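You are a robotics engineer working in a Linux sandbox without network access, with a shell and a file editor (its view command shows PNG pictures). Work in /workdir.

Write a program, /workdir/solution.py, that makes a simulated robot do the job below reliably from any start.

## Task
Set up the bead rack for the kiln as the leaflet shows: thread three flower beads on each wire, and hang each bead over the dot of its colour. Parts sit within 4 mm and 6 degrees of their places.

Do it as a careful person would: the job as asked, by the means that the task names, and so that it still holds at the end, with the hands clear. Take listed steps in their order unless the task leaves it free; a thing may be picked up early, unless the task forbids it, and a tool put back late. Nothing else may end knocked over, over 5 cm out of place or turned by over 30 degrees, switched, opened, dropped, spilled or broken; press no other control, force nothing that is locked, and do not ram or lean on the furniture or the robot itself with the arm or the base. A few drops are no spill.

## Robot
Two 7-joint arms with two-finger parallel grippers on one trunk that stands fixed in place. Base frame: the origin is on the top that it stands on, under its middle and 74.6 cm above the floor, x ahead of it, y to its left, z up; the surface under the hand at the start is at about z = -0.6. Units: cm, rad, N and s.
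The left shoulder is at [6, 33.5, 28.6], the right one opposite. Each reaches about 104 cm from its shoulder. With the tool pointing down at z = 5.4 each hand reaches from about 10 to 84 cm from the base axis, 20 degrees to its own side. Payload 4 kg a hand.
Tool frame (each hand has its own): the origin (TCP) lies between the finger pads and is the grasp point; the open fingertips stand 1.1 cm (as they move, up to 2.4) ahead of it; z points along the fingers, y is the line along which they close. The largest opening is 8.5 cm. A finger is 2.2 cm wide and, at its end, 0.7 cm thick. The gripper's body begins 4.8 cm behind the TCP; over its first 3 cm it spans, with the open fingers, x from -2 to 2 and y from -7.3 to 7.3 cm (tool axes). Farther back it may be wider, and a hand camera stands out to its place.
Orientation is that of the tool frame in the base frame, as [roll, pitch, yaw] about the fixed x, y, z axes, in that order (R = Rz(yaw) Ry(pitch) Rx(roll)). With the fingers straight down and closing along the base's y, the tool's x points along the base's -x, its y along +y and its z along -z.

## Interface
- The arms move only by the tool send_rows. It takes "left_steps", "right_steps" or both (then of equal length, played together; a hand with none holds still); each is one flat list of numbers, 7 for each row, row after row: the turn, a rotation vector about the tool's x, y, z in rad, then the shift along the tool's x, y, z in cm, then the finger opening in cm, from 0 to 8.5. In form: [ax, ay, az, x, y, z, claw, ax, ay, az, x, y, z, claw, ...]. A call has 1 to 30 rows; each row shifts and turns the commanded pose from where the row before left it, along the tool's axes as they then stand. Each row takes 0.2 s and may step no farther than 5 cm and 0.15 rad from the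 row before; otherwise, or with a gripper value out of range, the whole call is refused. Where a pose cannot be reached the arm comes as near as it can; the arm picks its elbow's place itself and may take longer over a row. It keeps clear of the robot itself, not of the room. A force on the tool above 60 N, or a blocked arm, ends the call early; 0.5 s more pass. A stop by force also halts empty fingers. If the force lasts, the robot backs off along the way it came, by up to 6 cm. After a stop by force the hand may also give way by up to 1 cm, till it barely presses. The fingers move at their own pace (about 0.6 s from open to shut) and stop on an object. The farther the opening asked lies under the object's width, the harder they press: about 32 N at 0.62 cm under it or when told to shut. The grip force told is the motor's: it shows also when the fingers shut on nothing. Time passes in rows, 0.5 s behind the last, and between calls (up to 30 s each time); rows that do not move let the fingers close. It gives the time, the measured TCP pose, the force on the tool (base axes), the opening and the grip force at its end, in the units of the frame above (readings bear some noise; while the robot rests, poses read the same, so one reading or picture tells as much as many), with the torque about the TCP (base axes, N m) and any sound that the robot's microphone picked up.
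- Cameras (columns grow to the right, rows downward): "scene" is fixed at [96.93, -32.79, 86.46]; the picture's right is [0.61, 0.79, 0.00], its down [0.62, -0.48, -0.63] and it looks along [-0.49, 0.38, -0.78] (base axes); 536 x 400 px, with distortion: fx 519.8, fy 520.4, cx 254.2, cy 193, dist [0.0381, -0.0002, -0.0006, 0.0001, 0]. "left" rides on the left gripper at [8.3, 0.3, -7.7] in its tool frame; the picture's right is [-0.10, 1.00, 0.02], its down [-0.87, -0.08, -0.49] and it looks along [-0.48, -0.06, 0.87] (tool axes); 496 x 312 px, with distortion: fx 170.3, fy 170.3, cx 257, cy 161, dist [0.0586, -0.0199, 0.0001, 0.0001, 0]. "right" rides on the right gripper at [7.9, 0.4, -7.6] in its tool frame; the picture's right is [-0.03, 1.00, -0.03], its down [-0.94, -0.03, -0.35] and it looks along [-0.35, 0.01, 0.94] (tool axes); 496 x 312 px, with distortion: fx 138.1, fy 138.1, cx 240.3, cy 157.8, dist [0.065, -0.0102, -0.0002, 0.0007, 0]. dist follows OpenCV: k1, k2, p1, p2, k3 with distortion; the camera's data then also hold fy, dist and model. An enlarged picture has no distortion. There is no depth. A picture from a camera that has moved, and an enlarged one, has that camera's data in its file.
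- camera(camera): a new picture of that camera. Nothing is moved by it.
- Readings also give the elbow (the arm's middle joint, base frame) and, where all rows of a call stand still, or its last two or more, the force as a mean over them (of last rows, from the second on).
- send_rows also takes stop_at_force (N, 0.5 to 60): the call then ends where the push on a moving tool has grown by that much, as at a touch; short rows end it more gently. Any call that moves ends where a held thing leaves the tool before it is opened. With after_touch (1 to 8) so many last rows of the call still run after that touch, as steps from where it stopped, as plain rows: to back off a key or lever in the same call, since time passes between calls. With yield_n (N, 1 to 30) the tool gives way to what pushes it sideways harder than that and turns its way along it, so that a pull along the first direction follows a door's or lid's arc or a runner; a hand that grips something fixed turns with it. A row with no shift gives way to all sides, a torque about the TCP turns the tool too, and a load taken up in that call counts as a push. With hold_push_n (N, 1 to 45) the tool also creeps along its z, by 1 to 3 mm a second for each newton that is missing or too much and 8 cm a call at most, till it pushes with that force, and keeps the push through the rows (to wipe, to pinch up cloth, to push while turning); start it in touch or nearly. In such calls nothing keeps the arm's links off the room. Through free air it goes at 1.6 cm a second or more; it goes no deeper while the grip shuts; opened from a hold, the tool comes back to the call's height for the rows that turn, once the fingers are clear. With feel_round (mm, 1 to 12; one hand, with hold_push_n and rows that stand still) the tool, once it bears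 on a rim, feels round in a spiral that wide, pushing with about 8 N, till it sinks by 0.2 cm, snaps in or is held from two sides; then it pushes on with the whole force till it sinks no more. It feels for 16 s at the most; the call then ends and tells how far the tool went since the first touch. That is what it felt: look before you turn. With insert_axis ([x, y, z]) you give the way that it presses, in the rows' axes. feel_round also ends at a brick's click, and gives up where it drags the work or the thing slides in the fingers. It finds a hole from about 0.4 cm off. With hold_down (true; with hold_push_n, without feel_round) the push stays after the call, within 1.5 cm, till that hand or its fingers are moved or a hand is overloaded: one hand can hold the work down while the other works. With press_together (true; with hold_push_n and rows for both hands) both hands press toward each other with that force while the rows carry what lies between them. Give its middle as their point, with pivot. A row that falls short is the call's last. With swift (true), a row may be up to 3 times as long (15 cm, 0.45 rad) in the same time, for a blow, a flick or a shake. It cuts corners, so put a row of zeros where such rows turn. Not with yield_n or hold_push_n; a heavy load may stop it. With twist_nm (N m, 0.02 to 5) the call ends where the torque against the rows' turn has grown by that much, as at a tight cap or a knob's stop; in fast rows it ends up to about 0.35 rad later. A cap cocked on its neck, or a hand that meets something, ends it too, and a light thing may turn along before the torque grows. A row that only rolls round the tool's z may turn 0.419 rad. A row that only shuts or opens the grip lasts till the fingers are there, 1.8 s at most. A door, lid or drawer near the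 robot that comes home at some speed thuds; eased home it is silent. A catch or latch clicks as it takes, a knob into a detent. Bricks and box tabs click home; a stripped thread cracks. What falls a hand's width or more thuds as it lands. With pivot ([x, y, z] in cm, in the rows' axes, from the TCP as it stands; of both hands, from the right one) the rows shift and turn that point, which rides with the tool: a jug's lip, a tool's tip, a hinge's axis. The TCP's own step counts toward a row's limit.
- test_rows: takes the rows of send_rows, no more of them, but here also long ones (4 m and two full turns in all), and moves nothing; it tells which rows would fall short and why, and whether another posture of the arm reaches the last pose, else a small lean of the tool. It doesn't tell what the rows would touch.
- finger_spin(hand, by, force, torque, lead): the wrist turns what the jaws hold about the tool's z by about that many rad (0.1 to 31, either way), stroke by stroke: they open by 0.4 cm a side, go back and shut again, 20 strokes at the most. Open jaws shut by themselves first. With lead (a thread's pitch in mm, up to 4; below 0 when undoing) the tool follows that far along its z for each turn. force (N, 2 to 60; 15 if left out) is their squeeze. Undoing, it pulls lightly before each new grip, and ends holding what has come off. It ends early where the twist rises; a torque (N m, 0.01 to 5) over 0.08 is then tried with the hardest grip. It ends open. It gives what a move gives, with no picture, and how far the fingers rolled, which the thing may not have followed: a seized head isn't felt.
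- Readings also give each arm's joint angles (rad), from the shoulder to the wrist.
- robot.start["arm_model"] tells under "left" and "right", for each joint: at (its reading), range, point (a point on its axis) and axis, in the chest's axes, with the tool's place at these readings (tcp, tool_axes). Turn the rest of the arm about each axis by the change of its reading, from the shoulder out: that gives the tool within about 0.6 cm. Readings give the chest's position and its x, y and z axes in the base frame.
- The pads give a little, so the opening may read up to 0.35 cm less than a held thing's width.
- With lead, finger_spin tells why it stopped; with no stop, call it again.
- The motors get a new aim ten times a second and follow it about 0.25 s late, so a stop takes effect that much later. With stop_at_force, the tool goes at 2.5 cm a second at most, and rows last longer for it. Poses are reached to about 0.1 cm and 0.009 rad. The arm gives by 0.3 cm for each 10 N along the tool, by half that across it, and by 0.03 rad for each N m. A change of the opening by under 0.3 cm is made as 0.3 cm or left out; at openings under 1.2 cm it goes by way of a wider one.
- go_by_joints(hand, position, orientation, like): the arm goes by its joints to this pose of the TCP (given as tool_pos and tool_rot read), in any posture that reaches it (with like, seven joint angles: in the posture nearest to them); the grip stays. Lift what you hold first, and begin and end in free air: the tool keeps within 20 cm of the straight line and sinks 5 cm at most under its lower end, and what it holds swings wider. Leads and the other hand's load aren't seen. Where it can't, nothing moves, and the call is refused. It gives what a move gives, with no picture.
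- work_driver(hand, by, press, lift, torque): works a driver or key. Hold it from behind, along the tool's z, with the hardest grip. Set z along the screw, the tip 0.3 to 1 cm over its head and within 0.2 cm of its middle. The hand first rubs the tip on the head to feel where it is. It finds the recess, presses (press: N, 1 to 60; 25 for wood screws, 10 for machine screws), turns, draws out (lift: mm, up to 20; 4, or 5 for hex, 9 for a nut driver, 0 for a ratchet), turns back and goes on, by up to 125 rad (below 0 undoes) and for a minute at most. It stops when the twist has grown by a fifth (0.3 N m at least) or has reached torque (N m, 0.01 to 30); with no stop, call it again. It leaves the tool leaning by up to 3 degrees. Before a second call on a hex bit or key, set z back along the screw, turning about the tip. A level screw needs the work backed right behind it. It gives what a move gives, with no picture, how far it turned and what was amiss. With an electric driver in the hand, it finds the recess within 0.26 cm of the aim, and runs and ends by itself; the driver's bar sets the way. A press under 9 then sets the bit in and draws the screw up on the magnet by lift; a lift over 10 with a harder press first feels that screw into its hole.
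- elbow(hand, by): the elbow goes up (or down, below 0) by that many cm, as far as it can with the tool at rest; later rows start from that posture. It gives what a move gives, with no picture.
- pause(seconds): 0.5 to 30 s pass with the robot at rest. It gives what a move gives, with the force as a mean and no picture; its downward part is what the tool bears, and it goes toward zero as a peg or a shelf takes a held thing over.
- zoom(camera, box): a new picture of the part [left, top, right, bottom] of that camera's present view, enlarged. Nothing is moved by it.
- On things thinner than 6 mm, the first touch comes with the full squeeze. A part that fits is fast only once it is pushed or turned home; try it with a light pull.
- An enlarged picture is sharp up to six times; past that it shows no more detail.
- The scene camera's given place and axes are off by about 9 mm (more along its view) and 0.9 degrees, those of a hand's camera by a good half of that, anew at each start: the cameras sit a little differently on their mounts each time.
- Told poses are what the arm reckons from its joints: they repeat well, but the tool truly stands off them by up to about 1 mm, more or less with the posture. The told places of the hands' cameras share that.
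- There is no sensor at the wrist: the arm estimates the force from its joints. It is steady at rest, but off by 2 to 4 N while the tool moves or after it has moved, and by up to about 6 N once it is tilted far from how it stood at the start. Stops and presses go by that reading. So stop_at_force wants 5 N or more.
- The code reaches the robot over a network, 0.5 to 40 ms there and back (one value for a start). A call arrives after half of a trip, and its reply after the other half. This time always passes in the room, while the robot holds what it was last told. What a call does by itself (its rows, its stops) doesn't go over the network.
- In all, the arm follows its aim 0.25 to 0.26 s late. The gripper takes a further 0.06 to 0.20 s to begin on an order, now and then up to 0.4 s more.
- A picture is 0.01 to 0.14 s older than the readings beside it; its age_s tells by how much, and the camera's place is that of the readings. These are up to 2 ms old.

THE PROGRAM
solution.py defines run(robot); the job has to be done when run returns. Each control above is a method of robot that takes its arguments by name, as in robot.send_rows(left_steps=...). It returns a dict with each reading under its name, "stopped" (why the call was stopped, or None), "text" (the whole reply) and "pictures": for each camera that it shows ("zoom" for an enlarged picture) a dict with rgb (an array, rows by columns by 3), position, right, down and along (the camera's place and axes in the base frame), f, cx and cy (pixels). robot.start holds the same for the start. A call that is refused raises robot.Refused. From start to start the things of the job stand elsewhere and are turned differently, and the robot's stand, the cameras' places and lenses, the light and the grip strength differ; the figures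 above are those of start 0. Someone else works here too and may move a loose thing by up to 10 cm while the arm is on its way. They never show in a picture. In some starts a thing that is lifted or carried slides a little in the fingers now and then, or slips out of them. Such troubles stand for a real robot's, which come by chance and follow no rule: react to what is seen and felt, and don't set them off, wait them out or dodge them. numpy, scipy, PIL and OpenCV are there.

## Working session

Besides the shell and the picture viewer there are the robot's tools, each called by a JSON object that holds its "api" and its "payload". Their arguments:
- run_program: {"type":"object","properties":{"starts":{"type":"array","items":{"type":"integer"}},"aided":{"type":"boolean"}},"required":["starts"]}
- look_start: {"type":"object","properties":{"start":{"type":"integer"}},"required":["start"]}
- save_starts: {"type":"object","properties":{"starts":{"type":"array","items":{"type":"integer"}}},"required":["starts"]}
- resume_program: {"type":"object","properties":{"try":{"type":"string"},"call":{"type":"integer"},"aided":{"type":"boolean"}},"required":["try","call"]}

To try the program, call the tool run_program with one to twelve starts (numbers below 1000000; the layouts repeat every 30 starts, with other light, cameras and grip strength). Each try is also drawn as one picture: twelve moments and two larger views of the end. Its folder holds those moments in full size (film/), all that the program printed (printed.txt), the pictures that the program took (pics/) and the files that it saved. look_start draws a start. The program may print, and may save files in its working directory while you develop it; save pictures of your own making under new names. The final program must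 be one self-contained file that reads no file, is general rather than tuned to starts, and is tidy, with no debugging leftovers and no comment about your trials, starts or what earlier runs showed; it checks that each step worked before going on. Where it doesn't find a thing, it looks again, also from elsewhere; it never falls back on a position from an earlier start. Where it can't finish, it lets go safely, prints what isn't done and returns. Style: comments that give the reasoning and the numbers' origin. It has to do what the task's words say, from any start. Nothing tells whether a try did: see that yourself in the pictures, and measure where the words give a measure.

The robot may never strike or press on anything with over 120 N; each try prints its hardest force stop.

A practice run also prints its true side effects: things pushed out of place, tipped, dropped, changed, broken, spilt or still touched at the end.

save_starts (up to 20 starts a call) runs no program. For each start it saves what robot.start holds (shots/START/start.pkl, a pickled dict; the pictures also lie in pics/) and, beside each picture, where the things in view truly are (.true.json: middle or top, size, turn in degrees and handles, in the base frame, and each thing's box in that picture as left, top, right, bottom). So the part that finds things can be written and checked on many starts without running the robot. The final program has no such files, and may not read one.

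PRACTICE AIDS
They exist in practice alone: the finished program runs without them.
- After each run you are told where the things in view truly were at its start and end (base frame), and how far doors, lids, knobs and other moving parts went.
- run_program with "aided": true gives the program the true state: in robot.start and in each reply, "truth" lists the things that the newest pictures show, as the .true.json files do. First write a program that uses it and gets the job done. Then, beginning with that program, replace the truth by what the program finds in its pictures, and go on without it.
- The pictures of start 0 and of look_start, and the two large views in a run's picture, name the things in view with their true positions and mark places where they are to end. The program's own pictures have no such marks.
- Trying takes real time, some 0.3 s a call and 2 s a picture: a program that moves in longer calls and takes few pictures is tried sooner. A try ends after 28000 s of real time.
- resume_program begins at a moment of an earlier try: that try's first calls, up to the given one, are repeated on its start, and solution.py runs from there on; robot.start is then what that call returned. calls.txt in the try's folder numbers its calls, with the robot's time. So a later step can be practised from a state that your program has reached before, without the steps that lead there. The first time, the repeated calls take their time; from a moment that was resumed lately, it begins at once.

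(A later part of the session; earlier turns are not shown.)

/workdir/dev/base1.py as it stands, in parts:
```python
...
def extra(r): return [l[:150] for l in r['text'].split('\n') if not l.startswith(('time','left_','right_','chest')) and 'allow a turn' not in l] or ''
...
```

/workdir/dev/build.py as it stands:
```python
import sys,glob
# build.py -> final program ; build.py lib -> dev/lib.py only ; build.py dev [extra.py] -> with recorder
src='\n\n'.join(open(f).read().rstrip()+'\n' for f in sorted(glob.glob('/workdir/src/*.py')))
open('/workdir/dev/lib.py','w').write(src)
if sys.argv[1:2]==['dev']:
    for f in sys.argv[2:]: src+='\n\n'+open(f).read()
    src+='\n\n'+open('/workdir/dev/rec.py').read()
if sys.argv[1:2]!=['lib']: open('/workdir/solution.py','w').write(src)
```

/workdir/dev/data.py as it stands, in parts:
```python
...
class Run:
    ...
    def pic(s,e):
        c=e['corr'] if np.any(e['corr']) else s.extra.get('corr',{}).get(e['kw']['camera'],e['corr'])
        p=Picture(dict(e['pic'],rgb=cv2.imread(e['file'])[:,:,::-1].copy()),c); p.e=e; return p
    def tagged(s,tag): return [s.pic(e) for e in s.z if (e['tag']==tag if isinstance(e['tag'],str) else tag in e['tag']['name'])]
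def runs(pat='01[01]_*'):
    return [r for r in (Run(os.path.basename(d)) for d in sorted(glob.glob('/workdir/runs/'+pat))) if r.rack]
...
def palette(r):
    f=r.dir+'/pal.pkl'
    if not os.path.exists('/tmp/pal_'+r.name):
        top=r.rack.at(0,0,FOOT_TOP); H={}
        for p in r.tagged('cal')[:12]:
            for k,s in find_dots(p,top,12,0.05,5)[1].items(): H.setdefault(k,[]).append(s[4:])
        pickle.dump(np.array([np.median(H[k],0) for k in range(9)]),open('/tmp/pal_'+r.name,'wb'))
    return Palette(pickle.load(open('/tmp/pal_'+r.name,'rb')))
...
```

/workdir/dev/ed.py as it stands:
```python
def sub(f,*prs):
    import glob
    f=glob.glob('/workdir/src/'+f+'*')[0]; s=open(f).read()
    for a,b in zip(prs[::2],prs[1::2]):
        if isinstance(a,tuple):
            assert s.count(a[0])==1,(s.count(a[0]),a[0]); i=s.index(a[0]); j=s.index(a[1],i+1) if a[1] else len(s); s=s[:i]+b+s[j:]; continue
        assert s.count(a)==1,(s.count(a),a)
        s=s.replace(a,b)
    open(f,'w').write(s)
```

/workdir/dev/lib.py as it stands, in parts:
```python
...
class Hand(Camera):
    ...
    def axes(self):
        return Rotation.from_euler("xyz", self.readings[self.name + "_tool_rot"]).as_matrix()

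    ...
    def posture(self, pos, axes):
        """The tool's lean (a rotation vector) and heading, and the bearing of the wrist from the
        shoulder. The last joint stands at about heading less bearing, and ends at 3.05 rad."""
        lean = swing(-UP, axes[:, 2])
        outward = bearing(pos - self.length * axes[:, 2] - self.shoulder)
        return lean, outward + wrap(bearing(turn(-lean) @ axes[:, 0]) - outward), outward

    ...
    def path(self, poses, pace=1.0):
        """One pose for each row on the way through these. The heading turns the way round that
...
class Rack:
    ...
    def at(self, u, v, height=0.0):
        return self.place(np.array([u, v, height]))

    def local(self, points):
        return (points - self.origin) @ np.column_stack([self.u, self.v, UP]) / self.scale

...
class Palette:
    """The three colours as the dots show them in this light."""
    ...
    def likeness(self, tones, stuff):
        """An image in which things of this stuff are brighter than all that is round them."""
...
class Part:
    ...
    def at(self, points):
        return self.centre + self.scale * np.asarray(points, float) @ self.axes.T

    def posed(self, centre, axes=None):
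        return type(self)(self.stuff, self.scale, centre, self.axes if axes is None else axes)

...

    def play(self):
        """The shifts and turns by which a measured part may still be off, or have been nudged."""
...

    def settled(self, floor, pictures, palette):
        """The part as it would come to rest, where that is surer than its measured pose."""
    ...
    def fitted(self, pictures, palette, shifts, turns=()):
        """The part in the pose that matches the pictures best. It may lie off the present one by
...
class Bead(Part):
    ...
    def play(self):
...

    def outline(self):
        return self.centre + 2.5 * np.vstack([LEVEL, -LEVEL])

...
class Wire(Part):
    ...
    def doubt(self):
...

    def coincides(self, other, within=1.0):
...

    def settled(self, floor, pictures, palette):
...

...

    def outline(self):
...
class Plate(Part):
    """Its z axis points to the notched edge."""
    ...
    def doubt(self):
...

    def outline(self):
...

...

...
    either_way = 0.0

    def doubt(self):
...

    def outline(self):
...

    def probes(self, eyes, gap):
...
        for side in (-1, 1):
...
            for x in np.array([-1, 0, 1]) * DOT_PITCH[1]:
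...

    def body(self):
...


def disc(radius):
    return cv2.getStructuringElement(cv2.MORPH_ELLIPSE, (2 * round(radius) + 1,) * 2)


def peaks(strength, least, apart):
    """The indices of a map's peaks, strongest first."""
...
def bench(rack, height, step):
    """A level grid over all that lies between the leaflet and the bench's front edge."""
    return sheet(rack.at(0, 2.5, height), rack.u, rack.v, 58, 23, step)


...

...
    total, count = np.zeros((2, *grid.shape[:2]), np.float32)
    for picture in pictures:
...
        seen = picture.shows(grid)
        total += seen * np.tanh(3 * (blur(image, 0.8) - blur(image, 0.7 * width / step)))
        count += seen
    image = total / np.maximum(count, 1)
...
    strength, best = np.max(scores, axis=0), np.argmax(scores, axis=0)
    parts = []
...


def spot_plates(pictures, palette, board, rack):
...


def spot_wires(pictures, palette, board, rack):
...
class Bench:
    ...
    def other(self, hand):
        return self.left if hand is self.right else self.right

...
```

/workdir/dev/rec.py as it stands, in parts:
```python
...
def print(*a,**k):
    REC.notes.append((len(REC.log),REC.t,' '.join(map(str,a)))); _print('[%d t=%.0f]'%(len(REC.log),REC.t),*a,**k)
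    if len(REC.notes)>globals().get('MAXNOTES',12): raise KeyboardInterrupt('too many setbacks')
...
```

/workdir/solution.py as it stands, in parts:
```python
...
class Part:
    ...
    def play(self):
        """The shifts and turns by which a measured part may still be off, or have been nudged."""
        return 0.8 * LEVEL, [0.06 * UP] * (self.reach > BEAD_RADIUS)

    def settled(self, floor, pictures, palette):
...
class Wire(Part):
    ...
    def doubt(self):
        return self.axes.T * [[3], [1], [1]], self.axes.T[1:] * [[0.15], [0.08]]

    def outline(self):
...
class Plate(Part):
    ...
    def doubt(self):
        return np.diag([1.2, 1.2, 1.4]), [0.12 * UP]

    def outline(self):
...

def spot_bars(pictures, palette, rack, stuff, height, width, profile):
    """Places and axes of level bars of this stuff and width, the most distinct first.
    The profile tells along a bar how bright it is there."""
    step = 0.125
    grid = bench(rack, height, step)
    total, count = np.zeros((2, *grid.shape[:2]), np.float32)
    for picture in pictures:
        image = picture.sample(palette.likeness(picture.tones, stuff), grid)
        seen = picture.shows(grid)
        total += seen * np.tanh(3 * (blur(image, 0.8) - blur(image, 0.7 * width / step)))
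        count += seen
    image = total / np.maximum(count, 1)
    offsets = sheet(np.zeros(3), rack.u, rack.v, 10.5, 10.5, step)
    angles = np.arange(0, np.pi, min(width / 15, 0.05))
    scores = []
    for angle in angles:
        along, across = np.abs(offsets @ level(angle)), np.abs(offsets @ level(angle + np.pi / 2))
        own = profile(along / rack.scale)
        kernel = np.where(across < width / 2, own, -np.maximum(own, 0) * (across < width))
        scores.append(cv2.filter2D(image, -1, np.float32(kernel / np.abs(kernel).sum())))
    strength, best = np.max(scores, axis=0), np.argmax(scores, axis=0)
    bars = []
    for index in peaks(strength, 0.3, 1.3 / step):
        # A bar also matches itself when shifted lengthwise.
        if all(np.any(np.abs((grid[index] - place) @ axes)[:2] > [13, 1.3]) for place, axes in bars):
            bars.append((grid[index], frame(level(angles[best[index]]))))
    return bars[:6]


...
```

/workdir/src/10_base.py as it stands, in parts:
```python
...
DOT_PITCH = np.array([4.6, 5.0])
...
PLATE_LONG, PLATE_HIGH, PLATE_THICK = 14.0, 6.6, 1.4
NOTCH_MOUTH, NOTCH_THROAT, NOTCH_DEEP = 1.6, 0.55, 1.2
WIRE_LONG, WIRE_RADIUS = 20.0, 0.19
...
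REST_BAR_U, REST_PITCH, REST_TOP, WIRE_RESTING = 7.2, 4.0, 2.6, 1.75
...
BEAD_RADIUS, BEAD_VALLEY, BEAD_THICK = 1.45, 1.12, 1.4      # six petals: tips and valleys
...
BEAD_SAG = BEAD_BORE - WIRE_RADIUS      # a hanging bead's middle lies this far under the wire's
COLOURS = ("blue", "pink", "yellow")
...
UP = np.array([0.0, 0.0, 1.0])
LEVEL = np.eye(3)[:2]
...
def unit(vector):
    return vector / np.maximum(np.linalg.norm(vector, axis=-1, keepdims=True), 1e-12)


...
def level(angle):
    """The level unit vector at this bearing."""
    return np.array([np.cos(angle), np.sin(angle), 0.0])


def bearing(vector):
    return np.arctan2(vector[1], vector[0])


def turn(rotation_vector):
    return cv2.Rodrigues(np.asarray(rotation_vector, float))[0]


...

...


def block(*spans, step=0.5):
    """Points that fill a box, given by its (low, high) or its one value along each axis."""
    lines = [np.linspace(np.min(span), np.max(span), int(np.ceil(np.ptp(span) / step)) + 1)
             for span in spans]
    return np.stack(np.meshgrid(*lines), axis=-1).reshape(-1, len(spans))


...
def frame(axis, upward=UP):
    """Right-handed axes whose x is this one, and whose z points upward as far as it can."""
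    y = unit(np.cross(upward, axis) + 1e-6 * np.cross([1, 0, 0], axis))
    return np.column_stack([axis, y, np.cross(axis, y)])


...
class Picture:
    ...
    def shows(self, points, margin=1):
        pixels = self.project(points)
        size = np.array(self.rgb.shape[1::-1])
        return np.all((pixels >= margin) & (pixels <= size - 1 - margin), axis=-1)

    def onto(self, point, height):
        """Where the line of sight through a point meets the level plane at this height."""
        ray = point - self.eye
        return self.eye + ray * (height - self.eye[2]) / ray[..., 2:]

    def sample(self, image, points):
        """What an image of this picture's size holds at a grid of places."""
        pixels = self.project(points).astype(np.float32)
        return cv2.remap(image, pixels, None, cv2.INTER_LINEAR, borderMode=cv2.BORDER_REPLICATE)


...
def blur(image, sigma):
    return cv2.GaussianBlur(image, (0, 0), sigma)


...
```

View /workdir/dev/v.png

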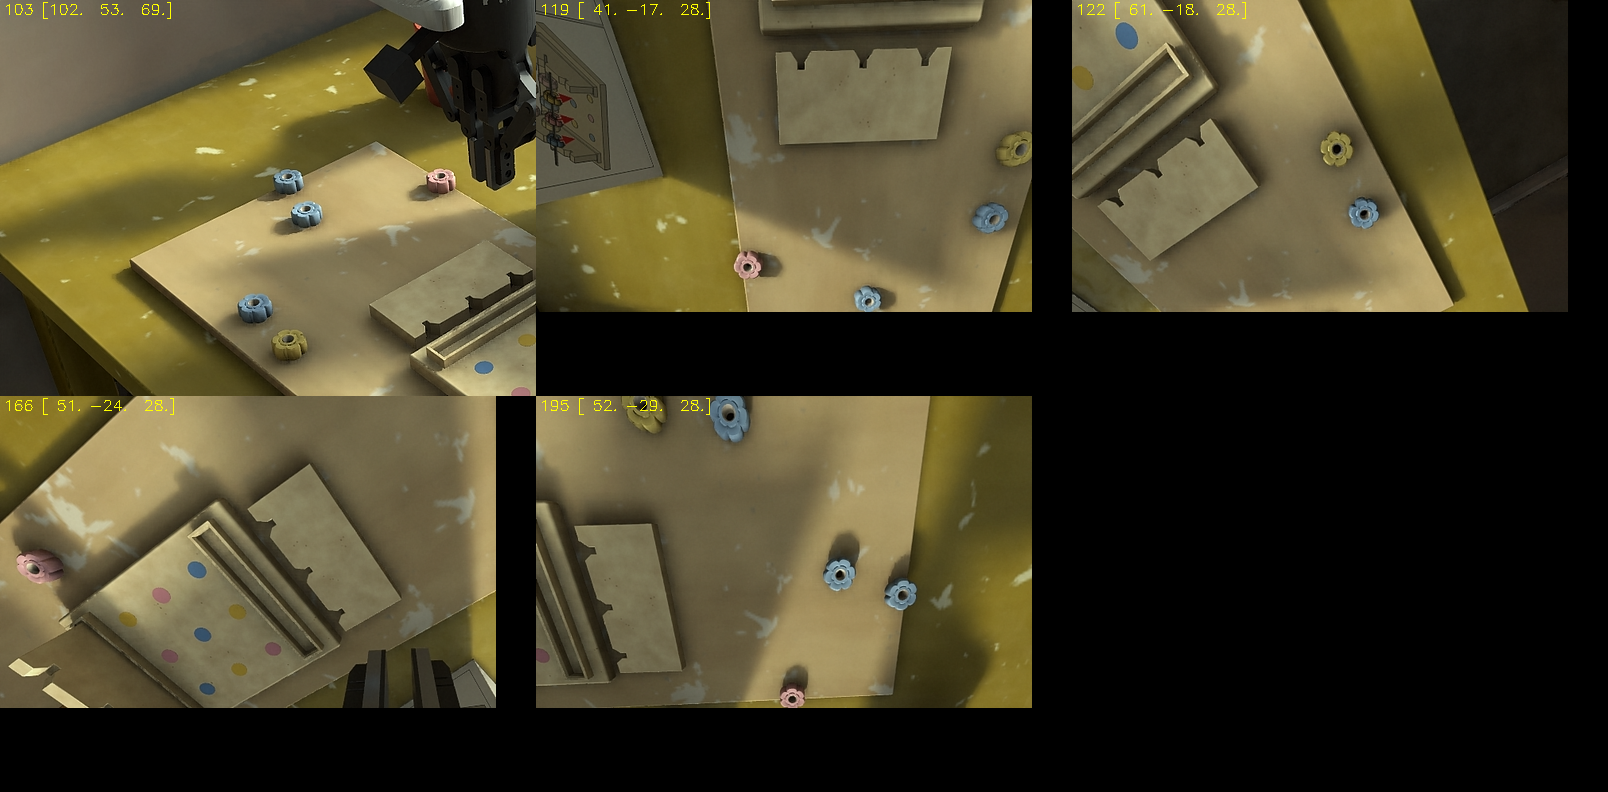

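```bash
cd /workdir && cp -r src /tmp/src_v1 && cat > /tmp/e.py <<'EOF'
import sys; sys.path.insert(0,'dev')
from ed import sub
sub('10','''def block(*spans''','''def overhead(axes):
    """The way up that stays between the pads of a hand in this posture."""
    return unit(UP - axes[2, 1] * axes[:, 1])


def block(*spans''')
sub('30','''        return 0.8 * LEVEL, [0.06 * UP] * (self.reach > BEAD_RADIUS)
''','''        return 0.8 * self.axes.T[:2], 0.06 * self.axes.T[2]
''',
'''    def outline(self):
        return self.centre + 2.5''','''    def play(self):
        return 0.8 * LEVEL, []

    def outline(self):
        return self.centre + 2.5''',
'''        return self.axes.T * [[3], [1], [1]], self.axes.T[1:] * [[0.15], [0.08]]
''','''        """Along its z, the line of sight, it may be anywhere from the bench to the rack's top."""
        return self.axes.T * [[4], [0.7], [6]], self.axes.T[1:] * [[0.6], [0.05]]

    def coincides(self, other, within=1.0):
        along, *aside = (other.centre - self.centre) @ self.axes
        return other.stuff == self.stuff and np.linalg.norm([along / 4, *aside]) < within

    def settled(self, floor, pictures, palette):
        lying = floor + WIRE_RADIUS * self.scale
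        if self.centre[2] < lying + 0.3:
            return self.posed(np.r_[self.centre[:2], lying], frame(level(bearing(self.axis))))
        return self.posed(self.centre, frame(self.axis))

    def beads_on(self, pictures, palette):
        """The beads that the pictures show on this wire."""
        guesses = [Bead(colour, self.scale, self.at([0, 0, -BEAD_SAG]), self.axes)
                   for colour in COLOURS]
        beads = [bead.fitted(pictures, palette, self.axes.T[:2] * [[9], [0.3]]) for bead in guesses]
        return [bead for bead in beads if bead.found]
''',
'''        return np.diag([1.2, 1.2, 1.4]), [0.12 * UP]
''','''        return np.diag([1.4, 1.4, 2.0]), 0.12 * self.axes.T[1:]
''',
'''def disc(radius):''','''class FallenPlate(Plate):
    """A plate on its face. Its z axis points up from that, and its y axis to the notched edge."""

    landmark = [0, 0, PLATE_THICK / 2]
    either_way = 0.0

    def doubt(self):
        return np.diag([1.6, 1.6, 2.0]), self.axes.T * [[0.5], [0.25], [0.15]]

    def outline(self):
        return self.at(block((-8, 8), (-4, 4), 0, step=8))

    def probes(self, eyes, gap):
        """The outline of the upper face. Only the notches tell which way round it lies."""
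        end, top = PLATE_LONG / 2, PLATE_HIGH / 2
        edges = []      # a point of the outline, and the way out from it
        for side in (-1, 1):
            edges += [[side * x, y, 0, np.sign(y)] for x in (1.3, 2.5, 3.7, 6.4) for y in (-top, top)]
            edges += [[side * end, y, side, 0] for y in np.linspace(-2.8, 2.8, 5)]
            for x in np.array([-1, 0, 1]) * DOT_PITCH[1]:
                edges += [[x + side * (NOTCH_MOUTH + NOTCH_THROAT) / 4, top - 0.33, -0.8 * side, 0.6],
                          [x + side * NOTCH_THROAT / 2, top - 0.9, -side, 0]]
        points, out = np.insert(np.hsplit(np.array(edges), 2), 2, 0, axis=2)
        return points + self.landmark - gap * out, points + self.landmark + gap * out, 1.0

    def body(self):
        return self.at(block((-7, 7), (-3.3, 3.3), (-0.7, 0.7), step=0.7))


def disc(radius):''',
('def spot_bars(',None),'''def spot_level(model, pictures, palette, board, width):
    """Parts that lie level at about the model's height, the most distinct first. The model's
    probes, turned every way, are slid over a plan view that keeps details of about this width."""
    step, half = 0.125, 88
    grid = bench(board, board.local(model.at(model.landmark))[2], step)
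    total, count = np.zeros((2, *grid.shape[:2]), np.float32)
    for picture in pictures:
        image = picture.sample(palette.likeness(picture.tones, model.stuff), grid)
        seen = picture.shows(grid)
        total += seen * np.tanh(3 * (blur(image, 0.8) - blur(image, 0.7 * width / step)))
        count += seen
    image = total / np.maximum(count, 1)
    pair = [model.at(side).reshape(-1, 3) - model.centre
            for side in model.probes(np.array([[1000 * UP]]), 0.25)[:2]]
    spins, scores = [turn(angle * UP) for angle in np.arange(0, 2 * np.pi, 0.05)], []
    for spin in spins:
        kernel = np.zeros((2 * half + 1,) * 2, np.float32)
        for points, sign in zip(pair, (1, -1)):
            cells = np.rint(np.array([board.v, board.u]) @ spin @ points.T / step).astype(int)
            np.add.at(kernel, tuple(cells + half), sign / len(points) / 2)
        scores.append(cv2.filter2D(image, -1, kernel))
    strength, best = np.max(scores, axis=0), np.argmax(scores, axis=0)
    parts = []
    for index in islice(peaks(strength, 0.25, 2.5 / step), 10):
        part = model.posed(np.r_[grid[index][:2], model.centre[2]], spins[best[index]] @ model.axes)
        if not any(part.coincides(other, 2) for other in parts):
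            parts.append(part.fitted(pictures, palette, part.axes.T[:2] * [[2], [0.5]], 0.06 * UP))
    return sorted(parts, key=lambda part: -part.match)


def spot_plates(pictures, palette, board, rack):
    for kind, height in ((Plate, PLATE_HIGH / 2), (FallenPlate, PLATE_THICK)):
        model = kind("wood", board.scale, board.at(0, 0, height), np.eye(3))
        yield from (plate for plate in spot_level(model, pictures, palette, board, PLATE_THICK)
                    if plate.match > 0.6)


def spot_wires(pictures, palette, board, rack):
    model = Wire("steel", board.scale, board.at(0, 0, WIRE_RESTING), np.eye(3))
    return [wire.posed(wire.centre, frame(wire.axis, pictures[0].eye - wire.centre))
            for wire in spot_level(model, pictures, palette, board, 2 * WIRE_RADIUS) if wire.found]
''')
EOF
python3 /tmp/e.py; python3 dev/build.py lib; cat > /tmp/d.py <<'EOF'
import sys,time; sys.path.insert(0,'dev')
from show import *
def P(r):
    if r.extra.get('pal'): pal=Palette.__new__(Palette); pal.__dict__=r.extra['pal']; return pal
    return palette(r)
def rep(parts,T,ps):
    o=''
    for p in parts[:6]:
        d=min([np.linalg.norm((ps[0].onto(t,p.centre[2])-p.centre)[:2]) for t in T]+[99]); o+=' %s%.2f'%('*' if d<2 else '',p.match)+('(%.1f)'%d if d<2 else '')
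    return o
r=Run('013_start4'); pal=P(r); X=np.array([47.8,-14.6,1.1]); m=FallenPlate('wood',r.rack.scale,r.rack.at(0,0,1.4),np.eye(3)); up=Plate('wood',r.rack.scale,r.rack.at(0,0,3.3),np.eye(3))
for g in ([103,104,105,106],[119],[122],[166],[195]):
    ps=[r.pic(r.log[i-1]) for i in g]; t=time.time(); c=spot_level(m,ps,pal,r.rack,1.4); t=time.time()-t; print(g,'%.1fs'%t,rep(c,[X],ps))
    for k in c[:2]:
        f=k.fitted([r.pic(r.log[i-1]) for i in(119,166)],pal,*k.doubt()); print('     ',f.centre,f.axes[:,1],f.axes[:,2],'%.2f'%f.match)
for r in runs()[::2]:
    pal=P(r); T={}
    for e in r.log:
        for t in e.get('truth',[]):
            if 'centre' in t: T[(t['name'],tuple(np.round(t['centre'])))]=np.array(t['centre'])
    ps=[r.pic(e) for e in r.z if e['kw']['camera']=='scene'][-4:]
    up=Plate('wood',r.rack.scale,r.rack.at(0,0,3.3),np.eye(3)); w=Wire('steel',r.rack.scale,r.rack.at(0,0,1.75),np.eye(3)); m=FallenPlate('wood',r.rack.scale,r.rack.at(0,0,1.4),np.eye(3))
    TP=[v for k,v in T.items() if 'plate' in k[0]]; TW=[v for k,v in T.items() if 'wire' in k[0]]
    print(r.name,'scene P',rep(spot_level(up,ps,pal,r.rack,1.4)[:3],TP,ps),'| F',rep(spot_level(m,ps,pal,r.rack,1.4)[:2],[],ps),'| W',rep(spot_level(w,ps,pal,r.rack,.38)[:4],TW,ps))
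    a,b=r.tagged('plate')[:1],r.tagged('wire')[:1]
    if a and b: print('      hand P',rep(spot_level(up,a,pal,r.rack,1.4)[:3],TP,a),'| F',rep(spot_level(m,a,pal,r.rack,1.4)[:2],[],a),'| W',rep(spot_level(w,b,pal,r.rack,.38)[:4],TW,b))
EOF
python3 /tmp/d.py
```

```text
[103, 104, 105, 106] 2.9s  *0.82(0.3) 0.40 0.39 0.39 0.37 0.36
      [ 47.79 -14.55   0.96] [0.04 1.   0.01] [-0.   -0.01  1.  ] 1.00
      [ 49.99 -14.68   1.48] [0.04 1.   0.03] [ 0.01 -0.03  1.  ] 0.45
[119] 2.1s  *0.69(0.2) 0.49 0.47 0.40 0.38 0.34
      [ 47.77 -14.58   0.99] [ 0.04  1.   -0.  ] [-0.01  0.    1.  ] 1.00
      [ 44.41 -10.78   1.63] [-1.    0.04 -0.  ] [-0.01 -0.14  0.99] 0.41
[122] 2.1s  *0.84(0.1) 0.53 0.46 0.46 0.43 0.37
      [ 47.78 -14.58   1.  ] [ 0.04  1.   -0.  ] [-0.  0.  1.] 1.00
      [50.02 -7.52 -0.25] [-0.03 -0.93  0.37] [0.01 0.37 0.93] 0.58
[166] 2.2s  *0.77(0.1) 0.52 0.51 0.49 0.48 0.47
      [ 47.77 -14.59   1.  ] [ 0.04  1.   -0.01] [-0.01  0.01  1.  ] 1.00
      [50.18 -3.19  0.44] [-0.04 -1.    0.06] [0.01 0.06 1.  ] 0.48
[195] 2.2s  *0.78(0.1) 0.64 0.57 0.53 0.47 0.45
      [ 47.78 -14.59   1.  ] [ 0.04  1.   -0.  ] [-0.01  0.    1.  ] 1.00
      [46.95 -6.96  0.57] [-0.02 -1.    0.02] [0.06 0.01 1.  ] 0.53
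010_start0 scene P  *0.71(0.2) *0.66(0.3) 0.57 | F  0.51 0.43 | W  *0.76(0.2) *0.73(0.1) *0.69(0.2) 0.28
010_start7 scene P  *0.75(0.2) *0.72(0.3) 0.63 | F  0.43 0.37 | W  *0.68(0.3) *0.65(0.3) *0.65(0.3) 0.47
011_start13 scene P  *0.77(0.3) *0.74(0.5) 0.57 | F  0.44 0.44 | W  *0.60(0.6) *0.59(0.5) *0.57(0.4) 0.27
011_start18 scene P  *0.76(0.3) *0.75(0.4) 0.55 | F  0.44 0.34 | W  *0.72(0.5) *0.60(0.4) *0.44(0.3)
011_start22 scene P  *0.77(0.1) *0.73(0.1) 0.52 | F  0.47 0.47 | W  *0.73(0.3) *0.70(0.2) 0.26 0.23
011_start25 scene P  *0.85(0.1) *0.76(0.1) 0.61 | F  0.40 0.38 | W  *0.75(0.0) *0.72(0.1) *0.71(0.0) 0.39
```

```bash
cd /workdir && ls && wc -l src/* dev/*.py
```

```text
dev
pics
runs
shots
solution.py
src
start0
   210 src/10_base.py
   231 src/15_hand.py
   146 src/20_foot.py
   358 src/30_things.py
   280 src/40_bench.py
   487 src/50_job.py
    48 dev/base0.py
    31 dev/base1.py
     8 dev/build.py
    30 dev/cal.py
    73 dev/collect.py
    41 dev/data.py
     9 dev/ed.py
    32 dev/exp.py
     8 dev/exp_elbow.py
    55 dev/exp_full.py
   180 dev/fake.py
    13 dev/geo.py
    33 dev/lay.py
  1718 dev/lib.py
     9 dev/m.py
    28 dev/meas.py
    16 dev/mont.py
     1 dev/opt.py
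    22 dev/ortho.py
    12 dev/pv.py
    52 dev/rec.py
    25 dev/show.py
     7 dev/t.py
    26 dev/t2.py
    12 dev/tb.py
    22 dev/why.py
  4223 total
```

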